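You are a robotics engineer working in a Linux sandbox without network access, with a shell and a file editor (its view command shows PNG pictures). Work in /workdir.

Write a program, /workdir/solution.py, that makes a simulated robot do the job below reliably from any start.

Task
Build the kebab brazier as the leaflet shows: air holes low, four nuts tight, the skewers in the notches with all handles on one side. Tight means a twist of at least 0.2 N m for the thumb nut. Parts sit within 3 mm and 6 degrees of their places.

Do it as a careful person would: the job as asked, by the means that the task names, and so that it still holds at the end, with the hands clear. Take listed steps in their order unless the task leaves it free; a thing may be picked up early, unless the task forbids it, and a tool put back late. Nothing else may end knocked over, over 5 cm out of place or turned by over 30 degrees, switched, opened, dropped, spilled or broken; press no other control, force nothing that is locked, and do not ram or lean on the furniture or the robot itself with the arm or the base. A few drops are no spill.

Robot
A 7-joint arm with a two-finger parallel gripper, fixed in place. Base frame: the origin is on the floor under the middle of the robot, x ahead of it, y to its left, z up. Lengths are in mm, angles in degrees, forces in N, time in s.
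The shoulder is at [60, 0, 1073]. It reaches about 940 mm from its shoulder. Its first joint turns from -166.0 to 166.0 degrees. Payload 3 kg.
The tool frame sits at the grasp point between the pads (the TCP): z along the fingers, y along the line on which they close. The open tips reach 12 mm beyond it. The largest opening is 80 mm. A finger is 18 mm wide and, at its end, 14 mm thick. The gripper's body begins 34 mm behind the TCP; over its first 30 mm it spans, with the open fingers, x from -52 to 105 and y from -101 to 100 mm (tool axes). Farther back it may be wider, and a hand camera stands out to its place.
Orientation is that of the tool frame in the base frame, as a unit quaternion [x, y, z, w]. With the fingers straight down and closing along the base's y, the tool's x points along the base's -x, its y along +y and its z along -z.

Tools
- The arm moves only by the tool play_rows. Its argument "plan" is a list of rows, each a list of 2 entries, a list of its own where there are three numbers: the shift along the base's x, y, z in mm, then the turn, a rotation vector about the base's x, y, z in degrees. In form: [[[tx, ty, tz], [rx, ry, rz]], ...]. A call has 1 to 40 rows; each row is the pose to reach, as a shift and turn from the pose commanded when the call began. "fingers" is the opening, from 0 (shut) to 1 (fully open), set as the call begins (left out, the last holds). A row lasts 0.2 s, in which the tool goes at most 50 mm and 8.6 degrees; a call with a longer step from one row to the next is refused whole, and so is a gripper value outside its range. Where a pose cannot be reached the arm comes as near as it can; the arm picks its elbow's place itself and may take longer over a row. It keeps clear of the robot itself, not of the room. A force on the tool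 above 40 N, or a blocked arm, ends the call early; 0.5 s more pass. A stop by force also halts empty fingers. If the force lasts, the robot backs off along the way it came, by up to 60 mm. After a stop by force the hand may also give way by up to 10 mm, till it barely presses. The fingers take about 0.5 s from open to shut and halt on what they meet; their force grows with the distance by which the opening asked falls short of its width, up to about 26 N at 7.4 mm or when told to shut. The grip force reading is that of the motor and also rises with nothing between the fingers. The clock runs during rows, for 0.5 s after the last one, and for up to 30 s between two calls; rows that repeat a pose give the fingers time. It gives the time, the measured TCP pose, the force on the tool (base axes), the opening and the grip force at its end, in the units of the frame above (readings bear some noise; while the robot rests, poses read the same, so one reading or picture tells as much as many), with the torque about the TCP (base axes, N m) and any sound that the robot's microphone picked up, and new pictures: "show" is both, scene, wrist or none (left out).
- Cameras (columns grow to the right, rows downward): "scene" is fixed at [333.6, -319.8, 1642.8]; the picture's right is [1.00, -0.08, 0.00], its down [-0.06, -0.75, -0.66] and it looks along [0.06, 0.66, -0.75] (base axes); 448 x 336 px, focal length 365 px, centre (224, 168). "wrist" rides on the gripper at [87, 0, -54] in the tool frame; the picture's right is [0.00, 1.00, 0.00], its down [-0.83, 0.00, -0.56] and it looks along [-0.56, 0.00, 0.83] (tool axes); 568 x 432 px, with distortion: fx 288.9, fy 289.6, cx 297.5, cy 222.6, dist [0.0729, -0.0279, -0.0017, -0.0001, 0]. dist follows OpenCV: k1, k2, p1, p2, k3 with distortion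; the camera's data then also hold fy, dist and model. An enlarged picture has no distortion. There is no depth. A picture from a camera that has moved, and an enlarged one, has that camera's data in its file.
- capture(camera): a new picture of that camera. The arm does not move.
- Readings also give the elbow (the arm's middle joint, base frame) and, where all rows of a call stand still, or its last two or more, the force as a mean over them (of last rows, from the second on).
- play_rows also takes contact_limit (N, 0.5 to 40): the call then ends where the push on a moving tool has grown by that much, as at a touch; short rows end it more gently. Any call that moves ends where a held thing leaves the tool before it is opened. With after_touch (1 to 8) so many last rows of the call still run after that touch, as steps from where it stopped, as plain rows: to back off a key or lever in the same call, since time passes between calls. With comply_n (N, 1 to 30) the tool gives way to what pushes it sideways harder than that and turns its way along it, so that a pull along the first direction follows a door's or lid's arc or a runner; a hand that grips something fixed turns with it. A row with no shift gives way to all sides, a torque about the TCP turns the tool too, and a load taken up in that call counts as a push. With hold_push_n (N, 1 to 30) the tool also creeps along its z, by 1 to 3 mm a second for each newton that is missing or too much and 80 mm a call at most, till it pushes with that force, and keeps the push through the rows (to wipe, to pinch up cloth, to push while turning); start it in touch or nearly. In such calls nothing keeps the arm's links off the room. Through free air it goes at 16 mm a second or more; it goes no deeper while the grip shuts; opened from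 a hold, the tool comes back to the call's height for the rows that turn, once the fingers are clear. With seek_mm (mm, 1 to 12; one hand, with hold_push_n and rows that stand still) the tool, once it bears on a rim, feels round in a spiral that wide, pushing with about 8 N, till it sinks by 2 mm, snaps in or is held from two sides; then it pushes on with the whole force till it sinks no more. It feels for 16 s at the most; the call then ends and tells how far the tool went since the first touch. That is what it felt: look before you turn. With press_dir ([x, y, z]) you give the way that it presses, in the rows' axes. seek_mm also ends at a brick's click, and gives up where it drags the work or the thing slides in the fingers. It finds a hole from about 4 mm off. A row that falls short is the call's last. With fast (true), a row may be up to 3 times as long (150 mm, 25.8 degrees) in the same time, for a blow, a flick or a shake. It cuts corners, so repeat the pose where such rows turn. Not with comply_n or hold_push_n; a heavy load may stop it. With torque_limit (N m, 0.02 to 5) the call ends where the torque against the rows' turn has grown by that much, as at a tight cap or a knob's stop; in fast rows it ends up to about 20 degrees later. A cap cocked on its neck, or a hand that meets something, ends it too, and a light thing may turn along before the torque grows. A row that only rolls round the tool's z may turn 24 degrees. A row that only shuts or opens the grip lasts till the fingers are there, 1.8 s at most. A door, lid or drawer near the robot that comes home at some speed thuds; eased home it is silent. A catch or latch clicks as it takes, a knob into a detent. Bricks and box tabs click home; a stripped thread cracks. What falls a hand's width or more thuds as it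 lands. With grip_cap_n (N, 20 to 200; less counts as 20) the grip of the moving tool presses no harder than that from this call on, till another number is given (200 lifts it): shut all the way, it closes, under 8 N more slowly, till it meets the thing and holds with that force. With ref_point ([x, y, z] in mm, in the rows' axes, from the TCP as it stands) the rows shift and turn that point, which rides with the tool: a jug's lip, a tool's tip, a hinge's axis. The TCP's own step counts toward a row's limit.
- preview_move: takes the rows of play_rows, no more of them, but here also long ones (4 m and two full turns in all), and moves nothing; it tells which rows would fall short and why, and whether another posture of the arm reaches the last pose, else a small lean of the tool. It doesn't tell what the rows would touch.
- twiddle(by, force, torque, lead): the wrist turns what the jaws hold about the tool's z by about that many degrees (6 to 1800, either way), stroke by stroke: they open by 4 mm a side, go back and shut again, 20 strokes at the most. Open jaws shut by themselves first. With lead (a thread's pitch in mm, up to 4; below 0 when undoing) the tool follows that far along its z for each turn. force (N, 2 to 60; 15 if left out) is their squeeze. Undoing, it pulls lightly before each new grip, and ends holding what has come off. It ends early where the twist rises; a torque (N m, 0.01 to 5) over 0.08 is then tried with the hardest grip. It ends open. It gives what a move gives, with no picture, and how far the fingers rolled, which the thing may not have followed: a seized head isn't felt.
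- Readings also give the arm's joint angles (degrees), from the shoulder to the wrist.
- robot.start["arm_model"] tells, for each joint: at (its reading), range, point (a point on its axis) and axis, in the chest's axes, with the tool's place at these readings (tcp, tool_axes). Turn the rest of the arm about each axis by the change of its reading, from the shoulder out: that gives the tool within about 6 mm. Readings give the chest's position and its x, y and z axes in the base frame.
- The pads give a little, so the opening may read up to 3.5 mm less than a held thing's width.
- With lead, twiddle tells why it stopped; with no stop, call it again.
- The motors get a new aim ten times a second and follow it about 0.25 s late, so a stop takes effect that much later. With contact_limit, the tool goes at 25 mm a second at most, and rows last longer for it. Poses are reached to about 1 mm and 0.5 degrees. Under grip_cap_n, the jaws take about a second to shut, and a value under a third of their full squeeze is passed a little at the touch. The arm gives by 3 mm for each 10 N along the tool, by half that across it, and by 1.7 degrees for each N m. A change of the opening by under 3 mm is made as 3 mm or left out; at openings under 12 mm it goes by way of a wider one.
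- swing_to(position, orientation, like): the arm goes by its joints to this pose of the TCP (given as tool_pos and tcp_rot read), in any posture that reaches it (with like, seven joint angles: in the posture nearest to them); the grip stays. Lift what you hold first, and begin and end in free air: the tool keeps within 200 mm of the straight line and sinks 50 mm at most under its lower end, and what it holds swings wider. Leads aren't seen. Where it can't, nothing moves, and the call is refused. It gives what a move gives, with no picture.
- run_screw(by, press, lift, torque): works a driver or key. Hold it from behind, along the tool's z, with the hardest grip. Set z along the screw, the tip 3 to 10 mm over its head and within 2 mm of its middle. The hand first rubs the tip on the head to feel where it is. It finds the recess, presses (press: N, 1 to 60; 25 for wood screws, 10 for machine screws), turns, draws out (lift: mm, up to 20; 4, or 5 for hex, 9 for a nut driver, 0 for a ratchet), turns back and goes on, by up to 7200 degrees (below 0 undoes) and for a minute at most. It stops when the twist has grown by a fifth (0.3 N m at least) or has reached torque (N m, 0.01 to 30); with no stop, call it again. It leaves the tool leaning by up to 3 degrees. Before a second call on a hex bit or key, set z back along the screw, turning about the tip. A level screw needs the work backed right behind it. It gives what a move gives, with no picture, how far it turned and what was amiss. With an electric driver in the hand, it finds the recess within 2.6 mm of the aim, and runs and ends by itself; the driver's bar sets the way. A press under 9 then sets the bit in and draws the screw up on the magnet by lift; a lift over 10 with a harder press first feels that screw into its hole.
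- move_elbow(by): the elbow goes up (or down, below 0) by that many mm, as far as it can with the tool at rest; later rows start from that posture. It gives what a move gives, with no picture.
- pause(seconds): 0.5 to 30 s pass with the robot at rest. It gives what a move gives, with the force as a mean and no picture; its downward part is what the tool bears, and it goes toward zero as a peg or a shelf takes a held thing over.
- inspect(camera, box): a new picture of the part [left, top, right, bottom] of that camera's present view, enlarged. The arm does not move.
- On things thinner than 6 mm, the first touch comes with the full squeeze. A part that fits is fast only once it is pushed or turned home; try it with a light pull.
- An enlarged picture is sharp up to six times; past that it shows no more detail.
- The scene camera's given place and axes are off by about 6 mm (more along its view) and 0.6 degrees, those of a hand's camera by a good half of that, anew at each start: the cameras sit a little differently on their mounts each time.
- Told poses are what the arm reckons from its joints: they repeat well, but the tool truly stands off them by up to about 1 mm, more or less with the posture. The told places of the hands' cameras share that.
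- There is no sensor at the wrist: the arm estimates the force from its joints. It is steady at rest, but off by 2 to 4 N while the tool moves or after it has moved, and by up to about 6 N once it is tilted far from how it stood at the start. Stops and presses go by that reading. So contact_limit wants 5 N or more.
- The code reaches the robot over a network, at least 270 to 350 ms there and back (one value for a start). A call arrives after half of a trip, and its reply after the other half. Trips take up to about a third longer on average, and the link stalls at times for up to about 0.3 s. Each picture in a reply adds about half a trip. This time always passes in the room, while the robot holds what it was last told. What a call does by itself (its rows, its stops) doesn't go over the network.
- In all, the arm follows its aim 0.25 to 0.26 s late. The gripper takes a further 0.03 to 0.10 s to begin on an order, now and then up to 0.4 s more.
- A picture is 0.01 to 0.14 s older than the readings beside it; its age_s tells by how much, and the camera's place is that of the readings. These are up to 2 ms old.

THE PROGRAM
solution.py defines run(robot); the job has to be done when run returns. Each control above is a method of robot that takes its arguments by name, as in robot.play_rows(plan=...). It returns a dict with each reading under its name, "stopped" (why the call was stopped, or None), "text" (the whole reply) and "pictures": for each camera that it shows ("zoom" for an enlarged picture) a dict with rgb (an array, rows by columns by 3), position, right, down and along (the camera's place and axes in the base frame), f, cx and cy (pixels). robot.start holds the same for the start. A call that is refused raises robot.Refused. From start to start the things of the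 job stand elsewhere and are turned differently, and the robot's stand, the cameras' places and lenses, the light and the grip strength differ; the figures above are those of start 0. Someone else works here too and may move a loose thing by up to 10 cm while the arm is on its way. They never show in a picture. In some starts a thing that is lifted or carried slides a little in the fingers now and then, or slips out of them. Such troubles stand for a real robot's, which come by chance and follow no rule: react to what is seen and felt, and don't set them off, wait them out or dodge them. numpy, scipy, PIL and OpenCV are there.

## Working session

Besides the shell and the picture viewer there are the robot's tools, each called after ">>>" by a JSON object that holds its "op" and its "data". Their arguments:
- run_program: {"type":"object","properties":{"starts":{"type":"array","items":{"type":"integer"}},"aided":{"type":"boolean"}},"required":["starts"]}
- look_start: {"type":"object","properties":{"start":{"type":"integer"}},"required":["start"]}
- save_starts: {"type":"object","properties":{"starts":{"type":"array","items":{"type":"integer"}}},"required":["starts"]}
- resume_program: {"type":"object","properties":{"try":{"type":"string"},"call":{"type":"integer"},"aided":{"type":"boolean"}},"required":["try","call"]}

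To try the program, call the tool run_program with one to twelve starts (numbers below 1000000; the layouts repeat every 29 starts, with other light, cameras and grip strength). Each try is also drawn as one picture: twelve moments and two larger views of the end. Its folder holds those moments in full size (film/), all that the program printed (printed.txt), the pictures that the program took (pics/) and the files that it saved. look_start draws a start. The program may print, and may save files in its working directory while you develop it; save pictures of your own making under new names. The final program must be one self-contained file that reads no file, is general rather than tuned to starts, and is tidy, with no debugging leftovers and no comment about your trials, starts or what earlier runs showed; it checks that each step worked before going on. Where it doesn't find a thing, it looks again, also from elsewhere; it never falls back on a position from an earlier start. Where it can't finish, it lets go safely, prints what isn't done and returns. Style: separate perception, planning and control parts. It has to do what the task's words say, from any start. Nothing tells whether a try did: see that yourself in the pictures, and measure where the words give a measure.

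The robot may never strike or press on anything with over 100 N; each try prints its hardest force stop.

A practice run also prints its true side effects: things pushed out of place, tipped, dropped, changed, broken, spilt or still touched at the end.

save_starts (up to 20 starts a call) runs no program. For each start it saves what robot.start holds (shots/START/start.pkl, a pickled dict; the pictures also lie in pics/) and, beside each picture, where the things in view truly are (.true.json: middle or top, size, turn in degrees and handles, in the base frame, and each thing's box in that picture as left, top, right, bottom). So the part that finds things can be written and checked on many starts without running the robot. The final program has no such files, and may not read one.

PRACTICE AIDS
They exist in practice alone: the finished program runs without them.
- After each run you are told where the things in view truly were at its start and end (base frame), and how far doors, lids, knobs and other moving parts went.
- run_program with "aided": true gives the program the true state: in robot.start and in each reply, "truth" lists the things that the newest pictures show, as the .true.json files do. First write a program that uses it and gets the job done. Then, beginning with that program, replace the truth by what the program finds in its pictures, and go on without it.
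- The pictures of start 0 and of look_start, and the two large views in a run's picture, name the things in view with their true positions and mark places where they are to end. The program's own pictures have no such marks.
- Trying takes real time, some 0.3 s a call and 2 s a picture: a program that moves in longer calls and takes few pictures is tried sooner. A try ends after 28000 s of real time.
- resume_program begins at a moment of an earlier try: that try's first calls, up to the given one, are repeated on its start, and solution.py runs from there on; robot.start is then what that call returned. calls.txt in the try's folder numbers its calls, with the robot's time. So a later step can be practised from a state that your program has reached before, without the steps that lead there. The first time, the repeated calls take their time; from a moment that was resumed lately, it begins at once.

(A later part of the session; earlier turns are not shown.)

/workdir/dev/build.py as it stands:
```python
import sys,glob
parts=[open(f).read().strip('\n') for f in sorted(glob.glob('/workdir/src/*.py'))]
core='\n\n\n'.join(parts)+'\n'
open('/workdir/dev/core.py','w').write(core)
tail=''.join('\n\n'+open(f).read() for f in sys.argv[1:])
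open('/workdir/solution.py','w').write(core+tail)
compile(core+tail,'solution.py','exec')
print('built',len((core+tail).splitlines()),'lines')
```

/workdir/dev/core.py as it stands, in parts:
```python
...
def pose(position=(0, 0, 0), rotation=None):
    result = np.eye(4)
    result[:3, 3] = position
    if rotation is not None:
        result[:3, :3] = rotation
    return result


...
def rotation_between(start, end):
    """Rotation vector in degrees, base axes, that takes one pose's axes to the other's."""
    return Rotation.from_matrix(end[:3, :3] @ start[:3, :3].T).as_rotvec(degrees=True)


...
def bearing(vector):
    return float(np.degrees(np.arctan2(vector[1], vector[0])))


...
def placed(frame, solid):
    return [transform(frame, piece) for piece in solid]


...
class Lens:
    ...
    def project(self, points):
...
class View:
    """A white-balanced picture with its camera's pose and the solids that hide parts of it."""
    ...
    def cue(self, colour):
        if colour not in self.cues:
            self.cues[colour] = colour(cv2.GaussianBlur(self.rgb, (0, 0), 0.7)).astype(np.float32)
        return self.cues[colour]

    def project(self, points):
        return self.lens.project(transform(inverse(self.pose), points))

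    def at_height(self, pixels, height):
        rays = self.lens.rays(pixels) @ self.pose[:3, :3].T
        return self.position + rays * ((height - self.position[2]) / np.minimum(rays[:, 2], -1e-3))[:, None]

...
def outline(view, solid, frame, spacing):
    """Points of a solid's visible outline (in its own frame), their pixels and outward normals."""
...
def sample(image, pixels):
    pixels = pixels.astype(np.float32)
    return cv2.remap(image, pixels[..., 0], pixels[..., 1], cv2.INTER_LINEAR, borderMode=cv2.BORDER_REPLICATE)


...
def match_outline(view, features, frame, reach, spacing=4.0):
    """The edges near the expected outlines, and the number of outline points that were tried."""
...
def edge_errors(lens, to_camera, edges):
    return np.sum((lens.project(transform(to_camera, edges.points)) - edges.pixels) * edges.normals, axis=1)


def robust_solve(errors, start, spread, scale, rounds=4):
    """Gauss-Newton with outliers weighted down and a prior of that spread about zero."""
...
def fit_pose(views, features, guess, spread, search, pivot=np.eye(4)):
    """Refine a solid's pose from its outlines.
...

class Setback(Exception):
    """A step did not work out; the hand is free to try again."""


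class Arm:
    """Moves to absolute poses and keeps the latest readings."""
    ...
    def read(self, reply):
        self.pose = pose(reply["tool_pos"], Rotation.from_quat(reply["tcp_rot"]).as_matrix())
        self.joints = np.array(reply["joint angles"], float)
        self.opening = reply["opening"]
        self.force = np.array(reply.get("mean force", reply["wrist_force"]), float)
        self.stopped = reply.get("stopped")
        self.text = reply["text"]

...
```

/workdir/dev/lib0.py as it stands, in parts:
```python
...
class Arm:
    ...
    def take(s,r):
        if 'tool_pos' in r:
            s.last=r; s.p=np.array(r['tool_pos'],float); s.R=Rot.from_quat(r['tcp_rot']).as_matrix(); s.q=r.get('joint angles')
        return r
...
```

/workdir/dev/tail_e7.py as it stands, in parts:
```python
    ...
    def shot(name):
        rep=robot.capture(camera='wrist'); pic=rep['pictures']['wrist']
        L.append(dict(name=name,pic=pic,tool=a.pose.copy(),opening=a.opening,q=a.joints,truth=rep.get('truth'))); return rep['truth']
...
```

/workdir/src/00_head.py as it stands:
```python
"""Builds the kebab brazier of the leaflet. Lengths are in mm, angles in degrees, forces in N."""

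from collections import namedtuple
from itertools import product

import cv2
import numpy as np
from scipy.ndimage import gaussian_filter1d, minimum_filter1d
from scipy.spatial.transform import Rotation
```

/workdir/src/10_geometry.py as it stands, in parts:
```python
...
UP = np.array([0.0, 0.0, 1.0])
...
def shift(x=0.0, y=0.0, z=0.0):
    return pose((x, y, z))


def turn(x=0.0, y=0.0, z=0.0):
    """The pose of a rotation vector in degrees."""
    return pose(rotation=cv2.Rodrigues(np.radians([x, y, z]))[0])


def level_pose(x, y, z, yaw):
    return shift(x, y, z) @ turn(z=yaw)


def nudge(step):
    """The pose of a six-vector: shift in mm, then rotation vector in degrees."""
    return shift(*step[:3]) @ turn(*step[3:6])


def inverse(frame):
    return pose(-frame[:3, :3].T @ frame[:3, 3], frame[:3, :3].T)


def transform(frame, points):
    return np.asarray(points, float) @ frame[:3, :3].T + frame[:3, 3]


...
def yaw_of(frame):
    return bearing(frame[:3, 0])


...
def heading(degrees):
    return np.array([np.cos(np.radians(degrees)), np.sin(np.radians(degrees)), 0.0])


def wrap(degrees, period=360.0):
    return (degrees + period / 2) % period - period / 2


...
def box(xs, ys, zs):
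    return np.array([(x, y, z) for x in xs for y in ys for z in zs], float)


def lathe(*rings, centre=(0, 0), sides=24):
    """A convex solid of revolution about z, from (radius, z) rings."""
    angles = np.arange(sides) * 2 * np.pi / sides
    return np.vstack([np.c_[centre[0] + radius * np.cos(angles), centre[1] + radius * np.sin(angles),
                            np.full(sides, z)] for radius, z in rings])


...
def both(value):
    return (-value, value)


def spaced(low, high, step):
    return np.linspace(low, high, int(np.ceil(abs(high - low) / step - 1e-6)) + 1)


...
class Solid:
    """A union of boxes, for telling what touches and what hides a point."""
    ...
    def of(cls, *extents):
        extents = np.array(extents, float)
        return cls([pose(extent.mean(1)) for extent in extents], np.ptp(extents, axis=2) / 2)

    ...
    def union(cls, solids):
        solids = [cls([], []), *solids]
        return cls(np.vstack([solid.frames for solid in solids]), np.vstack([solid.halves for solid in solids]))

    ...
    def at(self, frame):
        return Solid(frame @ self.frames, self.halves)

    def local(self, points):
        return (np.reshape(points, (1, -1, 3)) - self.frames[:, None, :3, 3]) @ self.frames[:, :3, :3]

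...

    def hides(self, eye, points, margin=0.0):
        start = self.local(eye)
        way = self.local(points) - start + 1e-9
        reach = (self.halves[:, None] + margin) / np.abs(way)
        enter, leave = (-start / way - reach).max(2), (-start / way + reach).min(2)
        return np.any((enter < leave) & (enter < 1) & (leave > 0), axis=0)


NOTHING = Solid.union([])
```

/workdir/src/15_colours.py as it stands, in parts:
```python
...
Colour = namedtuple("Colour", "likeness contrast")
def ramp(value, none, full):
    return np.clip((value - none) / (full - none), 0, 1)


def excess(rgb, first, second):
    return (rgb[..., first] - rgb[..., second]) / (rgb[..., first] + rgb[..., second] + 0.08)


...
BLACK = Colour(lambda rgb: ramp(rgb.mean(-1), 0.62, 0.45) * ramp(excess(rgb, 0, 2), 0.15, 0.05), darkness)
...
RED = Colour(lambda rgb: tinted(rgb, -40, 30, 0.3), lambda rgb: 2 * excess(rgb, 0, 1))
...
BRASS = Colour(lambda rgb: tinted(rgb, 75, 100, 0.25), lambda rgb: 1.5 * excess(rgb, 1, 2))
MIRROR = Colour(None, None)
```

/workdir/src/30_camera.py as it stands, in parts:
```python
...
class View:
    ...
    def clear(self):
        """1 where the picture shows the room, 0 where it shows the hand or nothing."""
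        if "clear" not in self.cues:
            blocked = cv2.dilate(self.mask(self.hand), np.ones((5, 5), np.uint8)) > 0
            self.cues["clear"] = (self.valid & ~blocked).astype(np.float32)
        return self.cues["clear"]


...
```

View /workdir/tmp/a.png

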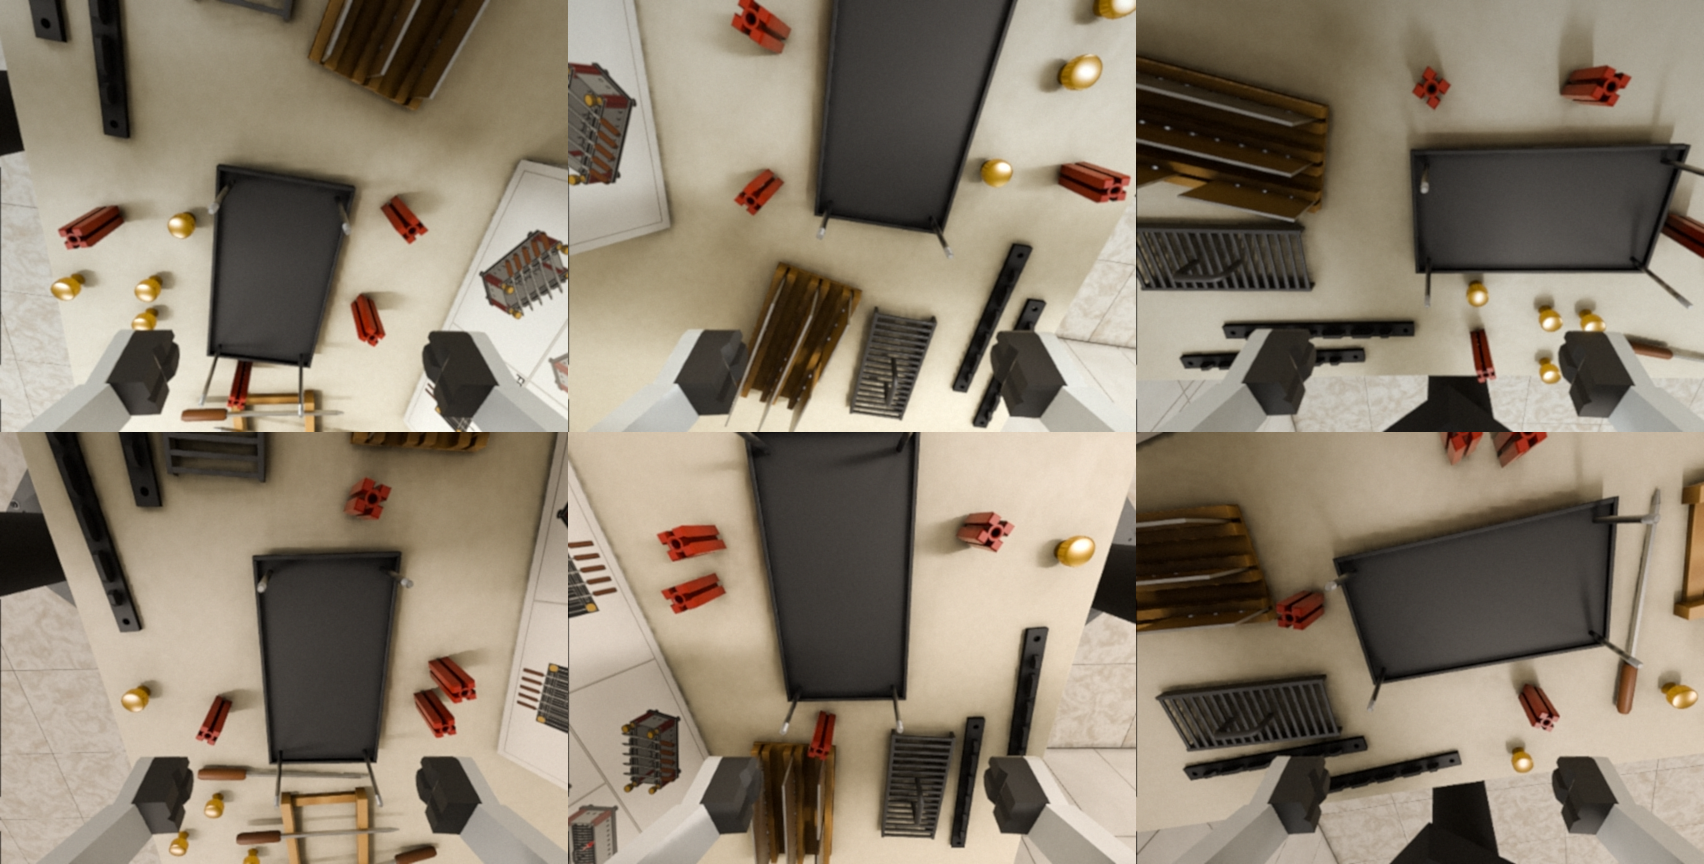

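```bash
cd /workdir && cat > src/20_parts.py <<'E'
# ----------------------------------------------------------------------------
# The things of the job. Each has its origin under its middle and x along its length.
# ----------------------------------------------------------------------------

Feature = namedtuple("Feature", "shape colour")
CORNERS = [(1, 1), (-1, 1), (-1, -1), (1, -1)]
ROD_X, ROD_Y, ROD_TOP = 115.0, 55.0, 100.0
FLOOR = 18.0
WALL = 62.0
NOTCH_PITCH = 38.0
SLOT_PITCH = 42.0


class Kind:
    """What one kind of thing looks like and takes up."""

    def __init__(self, name, solid, features, patch=None, folds=2, stances=(np.eye(4),)):
        self.name = name
        self.solid = solid
        self.features = features
        self.patch = patch or solid
        self.colour = features[0].colour
        self.folds = folds
        self.stances = list(stances)
        corners = np.vstack(solid.corners())
        self.middle = (corners.min(0) + corners.max(0)) / 2
        self.size = np.ptp(corners, axis=0)
        self.skin = solid.skin(8.0 if self.size.max() > 300 else 4.0)

    def twins(self, frame):
        """The poses in which the thing looks the same."""
        return [frame @ turn(z=360 * index / self.folds) for index in range(self.folds)]


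class Thing:
    def __init__(self, kind, frame):
        self.kind = kind
        self.pose = frame
        self.seat = None

    @property
    def centre(self):
        return transform(self.pose, self.kind.middle)

    @property
    def solid(self):
        return self.kind.solid.at(self.pose)

    @property
    def skin(self):
        return transform(self.pose, self.kind.skin)


def base_kind():
    tray = Solid.of((both(130.6), both(71), (13, 22.8)))
    rods = Solid.of(*[((ROD_X * x - 3, ROD_X * x + 3), (ROD_Y * y - 3, ROD_Y * y + 3), (FLOOR, ROD_TOP))
                      for x, y in CORNERS])
    return Kind("base", tray + rods, [Feature(tray.corners(), BLACK)], tray)


def post_kind():
    block = np.vstack([box((2.5, 11), (2.5, 11), (0, 53)), box((3.8, 9.7), (3.8, 9.7), [WALL])])
    shape = [block * (x, y, 1) for x, y in CORNERS] + [lathe((6, 0), (6, 61))]
    return Kind("post", Solid.of((both(11), both(11), (0, WALL))), [Feature(shape, RED)], folds=4)


def plate_kind(name, length):
    solid = Solid.of((both(length / 2), both(1.5), (0, 60)))
    edge = box(both(length / 2), both(1.5), (59.9, 60))
    return Kind(name, solid, [Feature([edge], MIRROR), Feature(solid.corners(), MIRROR)])


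def grate_kind():
    bars = Solid.of((both(100), both(42), (0, 12)))
    handle = Solid.of((both(34), both(4), (12, 51)))
    return Kind("grate", bars + handle, [Feature(bars.corners(), BLACK)], bars)


def rail_kind():
    bar = Solid.of((both(127), both(11), (0, 6)))
    ends = np.r_[-102.5, NOTCH_PITCH * np.arange(-2, 3), 102.5]
    teeth = [np.vstack([box((left + 3.5, right - 3.5), both(3), (6, 13)), box((left + 7.5, right - 7.5), both(3), [18])])
             for left, right in zip(ends, ends[1:])]
    return Kind("rail", bar + Solid.of((both(99), both(3), (6, 18))), [Feature(bar.corners() + teeth, BLACK)], bar)


def nut_kind():
    shape = [lathe((13.3, 14.5), (13.3, 24), (11.2, 26)), lathe((7, 0), (7, 15)), lathe((9, 0), (9, 5))]
    head = Solid.of((both(13.5), both(8), (14.5, 26)), (both(8), both(13.5), (14.5, 26)))
    return Kind("nut", head + Solid.of((both(8), both(8), (0, 14.5))), [Feature(shape, BRASS)], head, folds=24)


def skewer_kind():
    """Unlike the others, a skewer has its origin on its axis. The point is at +x."""
    handle = Solid.of(((-120.5, -57), both(8), both(8)))
    blade = Solid.of(((-57, 120), both(2.5), both(2.5)))
    grip = transform(turn(y=90), lathe((6, -120.5), (8, -117), (8, -60), (6.5, -57)))
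    steel = np.vstack([box((-57, 108), both(2.5), both(2.5)), [(120, 0, 0)]])
    stances = [shift(-90, 0, height) @ turn(y=dip) @ shift(90) for height, dip in ((24.5, 0), (7.5, 1.5), (13, -12))]
    return Kind("skewer", handle + blade, [Feature([grip], BROWN), Feature([steel], MIRROR)], handle, 1, stances)


def rack_kind():
    bars = Solid.of(*[(both(114), (SLOT_PITCH * slot + side * 2.1, SLOT_PITCH * slot + side * 12)[::side], (0, 22))
                      for slot in (-1, 0, 1) for side in (-1, 1)])
    whole = Solid.of((both(114), both(54), (0, 22)))
    return Kind("rack", bars + Solid.of((both(114), both(54), (0, 5))), [Feature(whole.corners(), WOOD)], whole)


def rest_kind():
    bars = Solid.of(*[(both(104), (55 * side - 7, 55 * side + 7), (0, 22)) for side in (-1, 1)],
                    *[((86 * side - 7, 86 * side + 7), both(48), (0, 10)) for side in (-1, 1)])
    return Kind("skewer rest", bars, [Feature(bars.corners(), WOOD)])


def leaflet_kind():
    lean = turn(x=60)
    sheet = Solid.of((both(214), (0, 305), (-4, 0))).at(lean)
    figures = Solid.of(((65, 140), (33, 75), (0, 0)), ((-147, -57), (25, 80), (0, 0))).at(lean)
    features = [Feature([], INK), Feature(Solid.of((both(214), (0, 305), (0, 0))).at(lean).corners(), MIRROR)]
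    return Kind("leaflet", sheet, features, figures, folds=1)


BASE, POST, GRATE, RAIL, NUT, SKEWER = base_kind(), post_kind(), grate_kind(), rail_kind(), nut_kind(), skewer_kind()
LONG_PLATE, SHORT_PLATE = plate_kind("long plate", 216), plate_kind("short plate", 96)
RACK, REST, LEAFLET = rack_kind(), rest_kind(), leaflet_kind()
RACK_LOAD = [(LONG_PLATE, shift(0, 0, 5)), (LONG_PLATE, shift(0, SLOT_PITCH, 5)),
             (SHORT_PLATE, shift(-64, -SLOT_PITCH, 5)), (SHORT_PLATE, shift(64, -SLOT_PITCH, 5))]


def finger_solid(opening):
    half = opening / 2
    return Solid.of(*[extent for side in (-1, 1) for extent in (
        (both(9), (side * half, side * (half + 14))[::side], (-5, 12)),
        (both(9), (side * (half + 5), side * (half + 21))[::side], (-15, -5)),
        (both(10), (side * (half + 5), side * (half + 26))[::side], (-34, -15)))])


HAND_BODY = Solid.of((both(24), both(101), (-50, -34)), (both(32), both(101), (-105, -50)),
                     ((-52, -30), both(16), (-72, -35)), ((72, 110), both(16), (-80, -46)),
                     ((30, 80), both(10), (-95, -60)), (both(55), both(55), (-260, -105)))
E
cat > src/35_search.py <<'E'
# ----------------------------------------------------------------------------
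# Perception: finding things by the colours that several pictures agree on
# ----------------------------------------------------------------------------

def spread_out(points, count):
    """Some of the points, as far from each other as may be."""
    chosen = [int(np.linalg.norm(points - points.mean(0), axis=1).argmin())]
    gaps = np.full(len(points), np.inf)
    while len(chosen) < min(count, len(points)):
        gaps = np.minimum(gaps, np.linalg.norm(points - points[chosen[-1]], axis=1))
        chosen.append(int(gaps.argmax()))
    return points[chosen]


def probe_points(patch, margin=7.0, count=30):
    """Points within a coloured solid and points just beside it, as seen from above."""
    within = Solid(patch.frames, np.maximum(patch.halves - 3, 0)).skin(4.0)
    skin = patch.skin(3.0)
    around = (skin[:, None] + margin * np.array([heading(way) for way in range(0, 360, 45)])).reshape(-1, 3)
    beside = around[cKDTree(skin[:, :2]).query(around[:, :2])[0] > margin - 1]
    return spread_out(within, count), spread_out(beside, count)


class ColourSpace:
    """How much each point over the table looks like a colour, as a mean over the pictures that show it."""

    STOREY = 4.0

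    def __init__(self, views, centre, reach, height=104.0, cell=2.5):
        self.views = views
        self.origin = np.array(centre, float) - (reach, reach, 0)
        self.step = np.array([cell, cell, self.STOREY])
        self.shape = np.array([2 * reach / cell + 1, 2 * reach / cell + 1, height / self.STOREY + 1]).astype(int)
        self.volumes = {}
        self.coverage = self.gather([view.clear() for view in views], 20.0)

    def gather(self, images, gain, divisor=None):
        volume = np.zeros(self.shape[::-1], np.uint8)
        for storey in range(self.shape[2]):
            plane = np.c_[np.diag(self.step)[:, :2], self.origin + UP * storey * self.STOREY]
            total = np.zeros(self.shape[1::-1], np.float32)
            for view, image in zip(self.views, images):
                mapping = view.matrix @ inverse(view.pose)[:3] @ np.vstack([plane, UP])
                total += cv2.warpPerspective(image, mapping, tuple(self.shape[:2]),
                                             flags=cv2.INTER_LINEAR | cv2.WARP_INVERSE_MAP)
            volume[storey] = np.clip(total * gain / (1 if divisor is None else np.maximum(divisor[storey], 10)), 0, 255)
        return volume

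    def volume(self, colour):
        if colour not in self.volumes:
            images = [view.cue(colour.likeness) * view.clear() for view in self.views]
            self.volumes[colour] = self.gather(images, 255 * 20.0, self.coverage)
        return self.volumes[colour]

    def cells(self, points):
        cells = np.clip(np.rint((points - self.origin) / self.step).astype(int), 0, self.shape - 1)
        return (cells[..., 2] * self.shape[1] + cells[..., 1]) * self.shape[0] + cells[..., 0]

    def search(self, colour, patch, folds, least=0.25):
        """Level poses that put a patch on its colour, with their scores, the best first."""
        volume = self.volume(colour)
        within, beside = probe_points(patch, 3 * self.step[0])
        anchor = within[0] * (1, 1, 0)
        storey = int(np.clip(round(within[0, 2] / self.STOREY), 0, self.shape[2] - 1))
        rows, columns = np.nonzero(volume[storey] > 100)
        stride = (rows + columns) % 2 == 0 if len(rows) > 3000 else slice(None)
        seeds = np.c_[columns, rows, 0 * rows][stride] * self.step + self.origin
        points = np.vstack([within, beside]) - anchor
        weights = np.r_[np.full(len(within), 1 / len(within)), np.full(len(beside), -1 / len(beside))] / 255
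        radius = np.linalg.norm(points[:, :2], axis=1).max()
        yaws = np.arange(0, 360 / folds, np.degrees(1.6 * self.step[0] / radius))
        middle = self.origin + self.step * (self.shape // 2) * (1, 1, 0)
        starts = self.cells(seeds)[:, None] - self.cells(middle)
        scores = np.zeros((len(yaws), len(seeds)))
        for index, yaw in enumerate(yaws):
            scores[index] = volume.take(starts + self.cells(middle + transform(turn(z=yaw), points)), mode="clip") @ weights
        best, turns, found = scores.max(0), yaws[scores.argmax(0)], []
        while len(best) and best.max() > least and len(found) < 25:
            index = best.argmax()
            frame = level_pose(*seeds[index], turns[index]) @ shift(*-anchor)
            found.append((float(best[index]), frame))
            best[Solid(patch.frames, patch.halves + (6, 6, 1000)).at(frame).contains(seeds)] = 0
            best[index] = 0
        return found
E
python3 - <<'E'
s=open('/workdir/src/10_geometry.py').read()
s=s.replace('''    def hides(self, eye''','''    def contains(self, points):
        return np.any(np.all(np.abs(self.local(points)) <= self.halves[:, None], axis=2), axis=0)

    def hides(self, eye''')
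open('/workdir/src/10_geometry.py','w').write(s)
s=open('/workdir/src/00_head.py').read()
s=s.replace('from scipy.spatial.transform','from scipy.spatial import cKDTree\nfrom scipy.spatial.transform')
open('/workdir/src/00_head.py','w').write(s)
E
cat > dev/off.py <<'E'
import sys,pickle,json,time; sys.path.insert(0,'/workdir/dev')
from core import *
np.set_printoptions(suppress=True,precision=2,linewidth=220)
def load(run):
    d=pickle.load(open(f'/workdir/runs/{run}/log.pkl','rb'))
    if isinstance(d,list): return {l['name']:l for l in d},None
    return {l['name']:l for l in d['L']},d['start']
HE2=pickle.load(open('/workdir/tmp/HE2.pkl','rb'))
def show(v,sc=1,gain=150): return cv2.resize(np.clip(v.rgb[...,::-1]*gain,0,255).astype(np.uint8),None,fx=sc,fy=sc,interpolation=cv2.INTER_CUBIC).copy()
def draw(img,v,features,frame,sc=1,col=(0,255,0),others=NOTHING):
    for f in features:
        _,px,_=outline(v,f.shape,frame,others,3/sc)
        for p in (px+.5)*sc-.5: cv2.circle(img,tuple(int(round(c*16)) for c in p),6,col,-1,cv2.LINE_AA,4)
    return img
def grid(ims,cols,out='/workdir/tmp/a.png'):
    h=max(i.shape[0] for i in ims);w=max(i.shape[1] for i in ims); M=np.zeros(((len(ims)+cols-1)//cols*h,cols*w,3),np.uint8)
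    for k,i in enumerate(ims): M[k//cols*h:k//cols*h+i.shape[0],k%cols*w:k%cols*w+i.shape[1]]=i
    cv2.imwrite(out,M)
NAMES={'post':'corner post','rail':'notched rail','grate':'coal grate','skewer':'short skewer','long plate':'long plate','short plate':'short plate'}
def terr(kind,frame,truth):
    c=transform(frame,kind.middle); T=[t for t in truth if t['name']==NAMES.get(kind.name)]
    if not T: return None
    t=min(T,key=lambda t:np.linalg.norm(c-t['centre']))
    return np.r_[c-t['centre'],wrap(yaw_of(frame)-t['yaw']-(90 if kind is SKEWER else 0),360/max(kind.folds,1))]
E
python3 dev/build.py && cat > tmp/d1.py <<'E'
import sys; sys.path.insert(0,'/workdir/dev')
from off import *
for s in map(int,sys.argv[1:]):
    D,st=load(f'008_start{s}'); he,mount,b0=HE2[s]
    names=[n for n in D if n[:2]=='sv' and 'z' not in n or n[:3]=='cal']
    px=np.vstack([D[n]['pic']['rgb'][60:280:4,100:460:4].reshape(-1,3) for n in names[:1]+names[5:]]).astype(float)
    L=px.mean(1); bal=1/np.median(px[L>np.percentile(L,50)],0)*1.1
    vs=[View(D[n]['pic'],nudge(he),bal,finger_solid(80).at(D[n]['tool'])) for n in names]
    t0=time.time(); sp=ColourSpace(vs,(b0[0],b0[1],740),650); print(s,'space',time.time()-t0,1/bal)
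    for kind in (BASE,GRATE,RAIL,POST,NUT,SKEWER,RACK,REST,LEAFLET):
        t0=time.time(); R=[]
        for k,stance in enumerate(kind.stances):
            R+=[(sc,f@stance,k) for sc,f in sp.search(kind.colour,kind.patch.at(stance),max(kind.folds,2) if kind is SKEWER else kind.folds)]
        R.sort(key=lambda r:-r[0])
        def d(f):
            e=terr(kind,f,st['truth']); return '%d,%d'%tuple(f[:2,3]) if e is None else '%d'%np.linalg.norm(e[:3])
        print(' ',kind.name,'%.1fs'%(time.time()-t0),' '.join('%.2f(%s)'%(sc,d(f)) for sc,f,k in R[:{'skewer':16,'post':6,'nut':6}.get(kind.name,3)]))
E
python3 tmp/d1.py 0 5 10
```

```text
built 785 lines
0 space 0.24353694915771484 [132.73 129.09 113.64]
  base 0.5s 0.81(382,454) 0.49(124,226) 0.40(87,609)
  grate 0.2s 0.75(3) 0.59(378) 0.44(231)
  rail 0.2s 0.96(1) 0.95(1) 0.58(333)
  post 0.3s 0.78(2) 0.72(2) 0.67(2) 0.61(0) 0.53(10) 0.46(8)
  nut 0.3s 0.56(446,144) 0.47(354,291) 0.44(116,407) 0.43(394,244) 0.27(761,761)
  skewer 0.3s 0.72(1) 0.70(2) 0.69(3) 0.67(12) 0.67(13) 0.66(8) 0.61(18) 0.61(5) 0.56(33) 0.56(18) 0.52(19) 0.51(26) 0.51(8) 0.43(20) 0.33(725) 0.31(20)
  rack 0.4s 0.39(202,764) 0.31(222,824) 0.27(534,261)
  skewer rest 0.1s 0.63(604,270) 0.34(231,759) 0.29(526,353)
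  leaflet 1.1s 0.69(536,607) 0.67(538,600) 0.66(539,605)
5 space 0.23132085800170898 [148.18 137.27 115.45]
  base 0.4s 0.86(487,416) 0.38(157,236) 0.37(215,304)
  grate 0.1s 0.68(3) 0.46(398) 0.44(270)
  rail 0.1s 0.88(3) 0.85(2) 0.50(275)
  post 0.3s 0.50(4) 0.47(1) 0.42(1) 0.40(4) 0.36(10)
  nut 0.2s 0.59(374,384) 0.48(444,252) 0.46(356,227) 0.45(411,294)
  skewer 0.3s 0.86(179) 0.85(172) 0.79(175) 0.73(164) 0.70(4) 0.70(176) 0.68(177) 0.67(4) 0.67(184) 0.64(15) 0.59(19) 0.55(189) 0.53(7) 0.49(178) 0.41(32) 0.39(318)
  rack 0.3s 0.44(320,694) 0.30(797,271)
  skewer rest 0.1s 0.54(747,225) 0.34(326,694) 0.25(784,242)
  leaflet 0.8s 0.58(183,374) 0.54(180,376) 0.54(187,377)
10 space 0.23805713653564453 [172.73 157.27 136.36]
  base 0.5s 0.91(558,416) 0.48(271,548) 0.37(1021,-136)
  grate 0.1s 0.74(2) 0.48(360) 0.47(340)
  rail 0.2s 0.86(3) 0.81(4) 0.46(219)
  post 0.3s 0.59(1) 0.57(3) 0.52(2) 0.50(5) 0.38(4) 0.33(14)
  nut 0.3s 0.66(722,96) 0.52(600,159) 0.44(612,58) 0.41(425,246)
  skewer 0.3s 0.87(89) 0.84(3) 0.80(84) 0.78(3) 0.76(9) 0.73(3) 0.67(20) 0.64(31) 0.64(79) 0.60(182) 0.56(8) 0.55(176) 0.55(170) 0.41(573) 0.39(20) 0.37(22)
  rack 0.3s 0.39(378,696) 0.30(1153,-158) 0.30(423,736)
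  skewer rest 0.1s 0.51(784,208) 0.32(408,690) 0.28(777,200)
  leaflet 0.9s 0.69(654,617) 0.67(651,620) 0.66(656,624)
```

```bash
cd /workdir && cat > tmp/v4.py <<'E'
import sys; sys.path.insert(0,'/workdir/dev')
from off import *
ims=[]
for s,key,ks in ((5,'longplate',('_h110','_h25','_up')),(3,'shortplate',('_h110','_h25','_lost')),(14,'longplate',('_h110','_far','_back'))):
    D,st=load(f'017_start{s}')
    n=[k for k in D if k.startswith(key) and k.endswith(ks[2])][0].split('_')[0]
    ims+=[D[n+k]['pic']['rgb'][...,::-1] for k in ks]
grid(ims,3)
E
python3 tmp/v4.py
```

```text
(no output)
```

View /workdir/tmp/a.png

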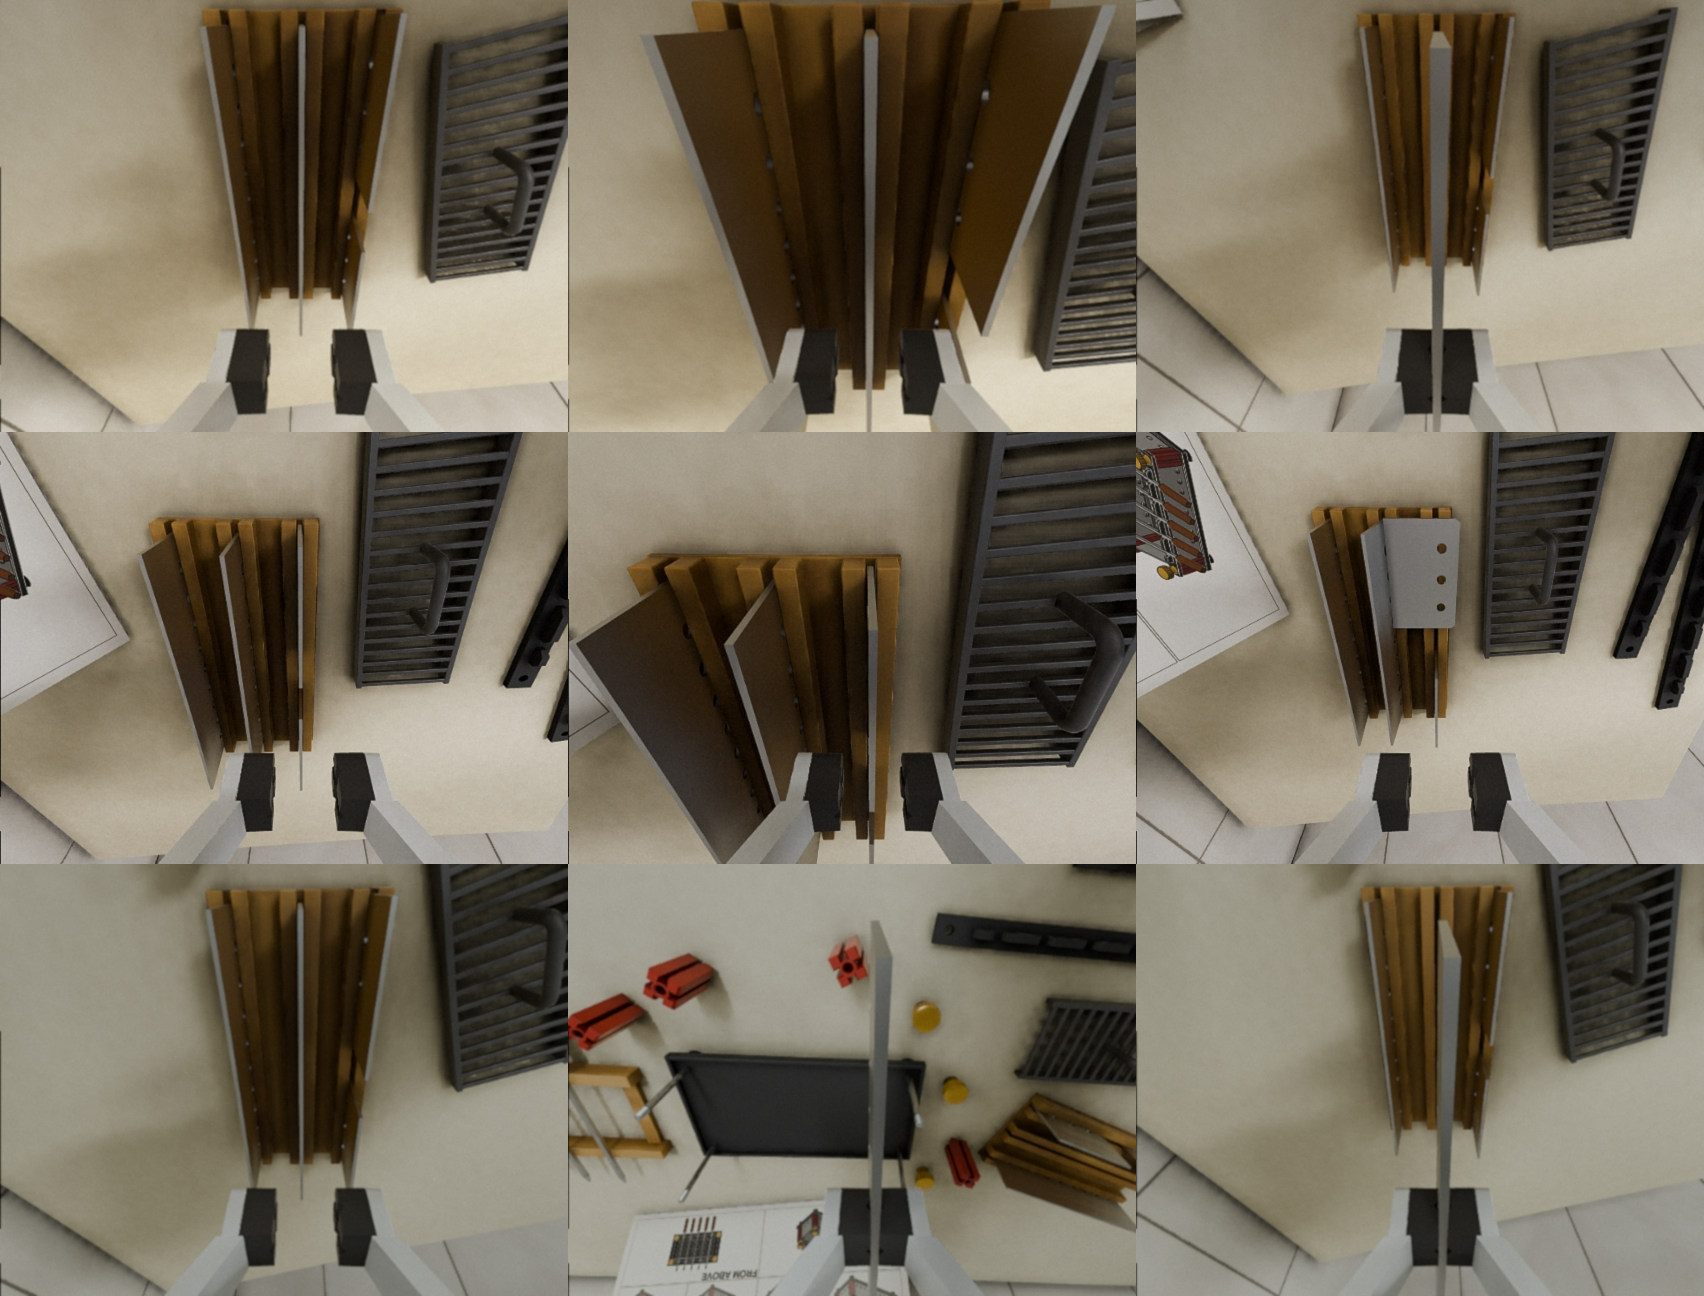

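```bash
cd /workdir && python3 - <<'E'
s=open('src/15_colours.py').read()
s=s.replace("MIRROR = Colour(None, None)","STEEL = Colour(lambda rgb: ramp(excess(rgb, 2, 0), 0.02, 0.06) * ramp(rgb.mean(-1), 0.3, 0.45),\n               lambda rgb: 2.5 * excess(rgb, 2, 0))\nMIRROR = Colour(None, None)")
open('src/15_colours.py','w').write(s)
s=open('src/20_parts.py').read()
s=s.replace("return Kind(name, solid, [Feature([edge], MIRROR), Feature(solid.corners(), MIRROR)])","return Kind(name, solid, [Feature([edge], STEEL), Feature(solid.corners(), MIRROR)])")
s=s.replace('''def finger_solid(opening):''','''def pad_solid(opening):
    return Solid.of(*[(both(9), (side * opening / 2, side * (opening / 2 + 9.1))[::side], (-4.7, 10.05))
                      for side in (-1, 1)])


def finger_solid(opening):''')
open('src/20_parts.py','w').write(s)
E
cat > src/40_calibration.py <<'E'
# ----------------------------------------------------------------------------
# Perception: where the hand's camera truly sits
# ----------------------------------------------------------------------------

Shot = namedtuple("Shot", "picture tool opening")


def table_balance(pictures, centre):
    """Gains that make the table round a point neutral and about 1 bright."""
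    around = box(spaced(-250, 250, 8), spaced(-200, 200, 8), [0]) @ turn(z=bearing(centre) + 90)[:3, :3].T + centre
    colours = np.vstack([sample(view.rgb, view.project(around))[0] for view in map(View, pictures)])
    colours = colours[colours.min(1) > 0]
    brightness = colours.mean(1)
    return 1.1 / np.median(colours[brightness >= np.median(brightness)], axis=0)


def pad_view(shots, balance):
    """The pads on a light ground, merged from many pictures, with the camera shifted so that they fit."""
    picture, tool, opening = shots[0]
    view = View(dict(picture, rgb=np.max([shot.picture["rgb"] for shot in shots], axis=0)), balance=balance)
    expected = [view.mask(Solid(frame, half).at(tool))
                for frame, half in zip(pad_solid(opening).frames, pad_solid(opening).halves)]
    seen = []
    for mask in expected:
        dark = (view.rgb.mean(2) < 0.6) & (cv2.dilate(mask, np.ones((91, 91), np.uint8)) > 0)
        _, labels, sizes, _ = cv2.connectedComponentsWithStats(dark.astype(np.uint8))
        if len(sizes) < 2:
            raise Setback("the pads do not show")
        seen.append(labels == 1 + sizes[1:, cv2.CC_STAT_AREA].argmax())

    def midpoint(masks):
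        rays = view.rays([np.argwhere(mask).mean(0)[::-1] for mask in masks])
        return rays.mean(0) * (opening + 9) / abs(rays[1, 0] - rays[0, 0])

    view.pose = view.told @ pose(midpoint(expected) - midpoint(seen))
    view.hand = Solid.of((both(10), both(opening / 2 + 2), (-5, 13))).at(tool)
    return view


def calibrate(views, pads, shot, base):
    """The correction of the camera's told pose and the base's pose, from the outlines of base and pads."""
    first = inverse(pads.told) @ pads.pose
    half = shot.opening / 2
    outer = [np.vstack([box([9], (half, half + 9.09), (-4.68, 10.04)), box([-9], (half, half + 8.1), [-4.68])])]
    pad_features = [Feature([piece * (1, side, 1) for piece in outer for side in (-1, 1)], BLACK)]
    spread = np.r_[[3, 3, 3, 0.5, 0.5, 0.5], [10, 10, 10, 5], [0.5, 0.5, 0.5, 0.06, 0.06, 0.06] * len(views)]

    def unpack(values):
        correction = first @ nudge(values[:6])
        cameras = [view.told @ nudge(own) @ correction for view, own in zip(views, values[10:].reshape(-1, 6))]
        frame = base @ level_pose(*values[6:10])
        return correction, cameras + [pads.told @ correction], [frame] * len(views) + [shot.tool]

    def errors(values):
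        return np.concatenate([edge_errors(view, inverse(camera) @ frame, edges)
                               for view, edges, camera, frame in zip(everything, matches, *unpack(values)[1:])])

    everything = views + [pads]
    values = np.zeros(len(spread))
    for reach in (10, 6, 3, 2.5):
        matches = []
        for view, camera, frame in zip(everything, *unpack(values)[1:]):
            view.pose = camera
            matches.append(match_outline(view, pad_features if view is pads else BASE.features, frame, reach)[0])
        values = robust_solve(errors, values, spread, max(0.55 * reach, 0.8))
    correction, cameras, frames = unpack(values)
    for view, camera in zip(everything, cameras):
        view.pose = camera
    if np.median(np.abs(errors(values))) > 0.6:
        raise Setback("the pictures of the base do not agree")
    return correction, frames[0]
E
cat > src/45_scene.py <<'E'
# ----------------------------------------------------------------------------
# Perception: what stands where on the table
# ----------------------------------------------------------------------------

STOCK = {BASE: 1, GRATE: 1, RAIL: 2, RACK: 1, REST: 1, POST: 4, NUT: 4, LEAFLET: 1, SKEWER: 5}
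TABLE_HEIGHTS = (640.0, 860.0)


def nearest_views(views, point, count=5):
    showing = [view for view in views if sample(view.clear(), view.project(point)).item() > 0.5]
    return sorted(showing, key=lambda view: np.linalg.norm(view.position - point))[:count]


def work_centre(picture):
    """Roughly where the job lies, from the red and brass things in the scene camera's picture."""
    rgb = picture["rgb"].reshape(-1, 3).astype(float)
    view = View(picture, balance=1 / np.median(rgb, axis=0))
    pixels = np.argwhere((view.cue(RED.likeness) > 0.5) | (view.cue(BRASS.likeness) > 0.5))[:, ::-1]
    points = view.at_height(pixels, np.mean(TABLE_HEIGHTS) + 20)
    points = points[np.abs(np.linalg.norm(points[:, :2], axis=1) - 650) < 350]
    if len(points) < 10:
        return None
    crowd = cKDTree(points).query_ball_point(points, 300)
    return np.median(points[max(crowd, key=len)], axis=0)


def find_base(views, centre):
    """The base's pose, which also tells the table's height."""
    found = []
    for height in spaced(*TABLE_HEIGHTS, 20):
        space = ColourSpace(views, (*centre[:2], height), 550, 24, cell=5.0)
        found += space.search(BLACK, BASE.patch, BASE.folds, least=0.5)[:1]
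    for _, guess in sorted(found, key=lambda entry: -entry[0])[:3]:
        fit = fit_pose(nearest_views(views, guess[:3, 3]), BASE.features, guess, (15, 15, 20, 0, 0, 5), 20)
        if fit.support > 0.3:
            return fit.pose
    return None


class Scene:
    """The things that have been found."""

    def __init__(self, base):
        self.table = base[2, 3]
        self.base = Thing(BASE, base)
        self.things = [self.base]

    def of_kind(self, *kinds):
        return [thing for thing in self.things if thing.kind in kinds]

    def solid(self, *without):
        return Solid.union([thing.solid for thing in self.things if thing not in without])

    def missing(self):
        return [kind for kind, count in STOCK.items() if len(self.of_kind(kind)) < count]

    def take_stock(self, views):
        """Find the things that are still missing."""
        space = ColourSpace(views, self.base.pose[:3, 3], 750)
        for kind in self.missing():
            for thing in self.discover(kind, space, STOCK[kind] - len(self.of_kind(kind))):
                if kind is RACK:
                    self.things += [Thing(plate, thing.pose @ place) for plate, place in RACK_LOAD]

    def discover(self, kind, space, count):
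        guesses = [(score, frame @ stance) for stance in kind.stances
                   for score, frame in space.search(kind.colour, kind.patch.at(stance), kind.patch_folds)]
        found = []
        for _, guess in sorted(guesses, key=lambda entry: -entry[0]):
            if len(found) < count and not self.is_taken(kind, guess):
                fit = self.examine(kind, guess, space.views)
                if DEBUG: print(kind.name, round(_, 2), fit.pose[:3, 3], round(fit.support, 2), fit.count)
                if fit.support > 0.4 and not self.is_taken(kind, fit.pose):
                    found.append(Thing(kind, fit.pose))
                    self.things.append(found[-1])
        return found

    def is_taken(self, kind, frame):
        """Whether a known thing stands where this one is thought to show its colour."""
        points = transform(frame, kind.patch.skin(10.0))
        for thing in self.things:
            under = (thing.kind.colour is kind.colour or thing.kind in (RACK, LEAFLET)) * 30
            body = thing.solid
            if Solid(body.frames, body.halves + (1, 1, 1 + under)).contains(points).mean() > 0.3:
                return True
        return False

    def examine(self, kind, guess, views):
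        """The best fit of a thing near a rough guess."""
        middle = pose(kind.patch.frames[:, :3, 3].mean(0))
        views = nearest_views(views, transform(guess, middle[:3, 3]))
        others = self.solid()

        def fit(features, start, spread, search):
            return fit_pose(views, features, start, spread, search, middle, others)

        if kind is SKEWER:
            guess = fit(kind.features[:1], guess, (8, 5, 8, 0, 8, 8), 7).pose
            fits = [fit(kind.features, guess @ middle @ turn(z=way) @ turn(y=dip) @ inverse(middle), (3, 2, 3, 0, 6, 3), 6)
                    for way in (0, 180) for dip in (-5, 0, 5)]
        elif kind is RACK:
            plates = [(plate, placed(place, feature.shape)) for plate, place in RACK_LOAD for feature in plate.features]
            features = [Feature([piece for _, shape in plates[::2] for piece in shape], STEEL),
                        Feature([piece for _, shape in plates[1::2] for piece in shape] + kind.features[0].shape, MIRROR)]
            fits = [fit(features, twin, (10, 10, 0, 0, 0, 5), 12) for twin in kind.twins(guess)]
        elif kind is POST:
            fits = [fit(kind.features, guess @ turn(z=yaw), (5, 5, 0, 0, 0, 20), 5) for yaw in (0, 30, 60)]
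        else:
            search = 15 if kind is LEAFLET else 7
            fits = [fit(kind.features, guess, (search, search, 0, 0, 0, 0 if kind is NUT else 4), search)]
        return max(fits, key=lambda each: each.count)
E
python3 - <<'E'
s=open('/workdir/src/20_parts.py').read()
s=s.replace("        self.folds = folds\n","        self.folds = folds\n        self.patch_folds = folds\n")
open('/workdir/src/20_parts.py','w').write(s)
s=open('/workdir/src/70_arm.py').read()
s=s.replace('''class Setback(Exception):
    """A step did not work out; the hand is free to try again."""


''','')
open('/workdir/src/70_arm.py','w').write(s)
s=open('/workdir/src/00_head.py').read()
s+='''
DEBUG = False


class Setback(Exception):
    """A step did not work out, and may be tried again."""
'''
open('/workdir/src/00_head.py','w').write(s)
E
python3 dev/build.py && cat > tmp/d2.py <<'E'
import sys; sys.path.insert(0,'/workdir/dev')
from off import *
import core
core.DEBUG=len(sys.argv)==2
for s in map(int,sys.argv[1:]):
    D,st=load(f'008_start{s}'); he,mount,b0=HE2[s]; t0=time.time()
    names=[n for n in D if n[:2]=='sv' and 'z' not in n or n[:3]=='cal']
    shots=[Shot(D[n]['pic'],D[n]['tool'],D[n]['opening']) for n in names]
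    c=work_centre(st['pictures']['scene']); c[2]=750
    bal=table_balance([x.picture for x in shots[:5]],c)
    pads=pad_view(shots[:5],bal); first=inverse(pads.told)@pads.pose
    vs=[View(x.picture,first,bal,finger_solid(x.opening).at(x.tool)) for x in shots]
    b=find_base(vs[:5],c); t1=time.time()
    pads=pad_view(shots,bal)
    corr,B=calibrate(vs,pads,shots[0],b); t2=time.time()
    print(s,'c',c[:2]-b0[:2],'b',b[:3,3]-b0[:3]+[0,0,22.8],'B',B[:3,3]-[*b0[:2],740],round(wrap(yaw_of(B)-b0[3],180),2),'corr',corr[:3,3]-he[:3],rotation_between(nudge(he),corr),'first',first[:3,3]-corr[:3,3])
    sc=Scene(B); sc.take_stock(vs); print('  missing',[k.name for k in sc.missing()],'t %.0f %.0f %.0f'%(t1-t0,t2-t1,time.time()-t2))
    E={}
    for t in sc.things:
        e=terr(t.kind,t.pose,st['truth'])
        if e is not None: E.setdefault(t.kind.name,[]).append('%.1f/%.1f'%(np.linalg.norm(e[:3]),e[3]))
    print('  ',{k:' '.join(v) for k,v in E.items()})
    if core.DEBUG:
        ims=[]
        for v in [vs[i] for i in(0,1,3,5,7,8)]:
            im=show(v)
            for t in sc.things: draw(im,v,t.kind.features,t.pose,others=sc.solid(t))
            ims.append(im)
        grid(ims,3)
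E
python3 tmp/d2.py 10
```

```text
built 981 lines
10 c [89.76 35.42] b [-0.36  0.68  0.67] B [ 0.19  0.07 -0.19] -0.01 corr [ 0.4  -0.65 -0.05] [-0.1  -0.05 -0.01] first [-0.24  0.2  -0.66]
grate 0.67 [287.25 559.14 739.81] 0.6 279
rail 0.85 [275.35 383.1  739.81] 0.92 494
rail 0.76 [228.94 510.28 739.81] 0.96 381
rack 0.37 [374.46 694.1  739.81] 0.12 155
rack 0.28 [812.72 266.37 739.81] 0.07 74
rack 0.28 [1062.01 -256.36  739.81] 0.39 16
rack 0.27 [466.1  701.85 739.81] 0.11 98
rack 0.27 [784.71 135.09 739.81] 0.11 77
rack 0.27 [1138.77 -123.72  739.81] 0.15 6
rack 0.26 [718.97 194.34 739.81] 0.1 129
skewer rest 0.52 [779.78 208.34 739.81] 0.68 423
post 0.59 [503.95 287.84 739.81] 0.8 159
post 0.57 [458.32 560.18 739.81] 0.83 164
post 0.52 [657.68 512.13 739.81] 0.82 171
post 0.51 [682.48 473.66 739.81] 0.7 130
nut 0.62 [720.2   94.13 739.81] 0.81 39
nut 0.5 [601.38 153.8  739.81] 0.63 85
nut 0.42 [612.25  50.99 739.81] 0.66 46
nut 0.38 [424.17 241.23 739.81] 0.17 25
leaflet 0.73 [659.36 620.26 739.81] 0.95 239
skewer 0.9 [793.23  11.27 741.19] 0.74 120
skewer 0.87 [841.58 138.19 764.43] 0.84 125
skewer 0.81 [641.49 261.65 744.8 ] 0.74 347
skewer 0.75 [742.12 224.94 763.85] 0.88 283
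skewer 0.7 [850.65 215.73 765.83] 0.85 198
  missing ['rack', 'nut'] t 1 0 5
   {'grate': '2.4/-0.1', 'rail': '2.4/-0.1 2.0/0.4', 'post': '2.0/0.9 1.3/-0.2 1.7/0.9 2.6/-0.5', 'skewer': '5.2/0.2 1.5/0.2 3.0/0.0 2.1/0.3 1.4/0.2'}
```

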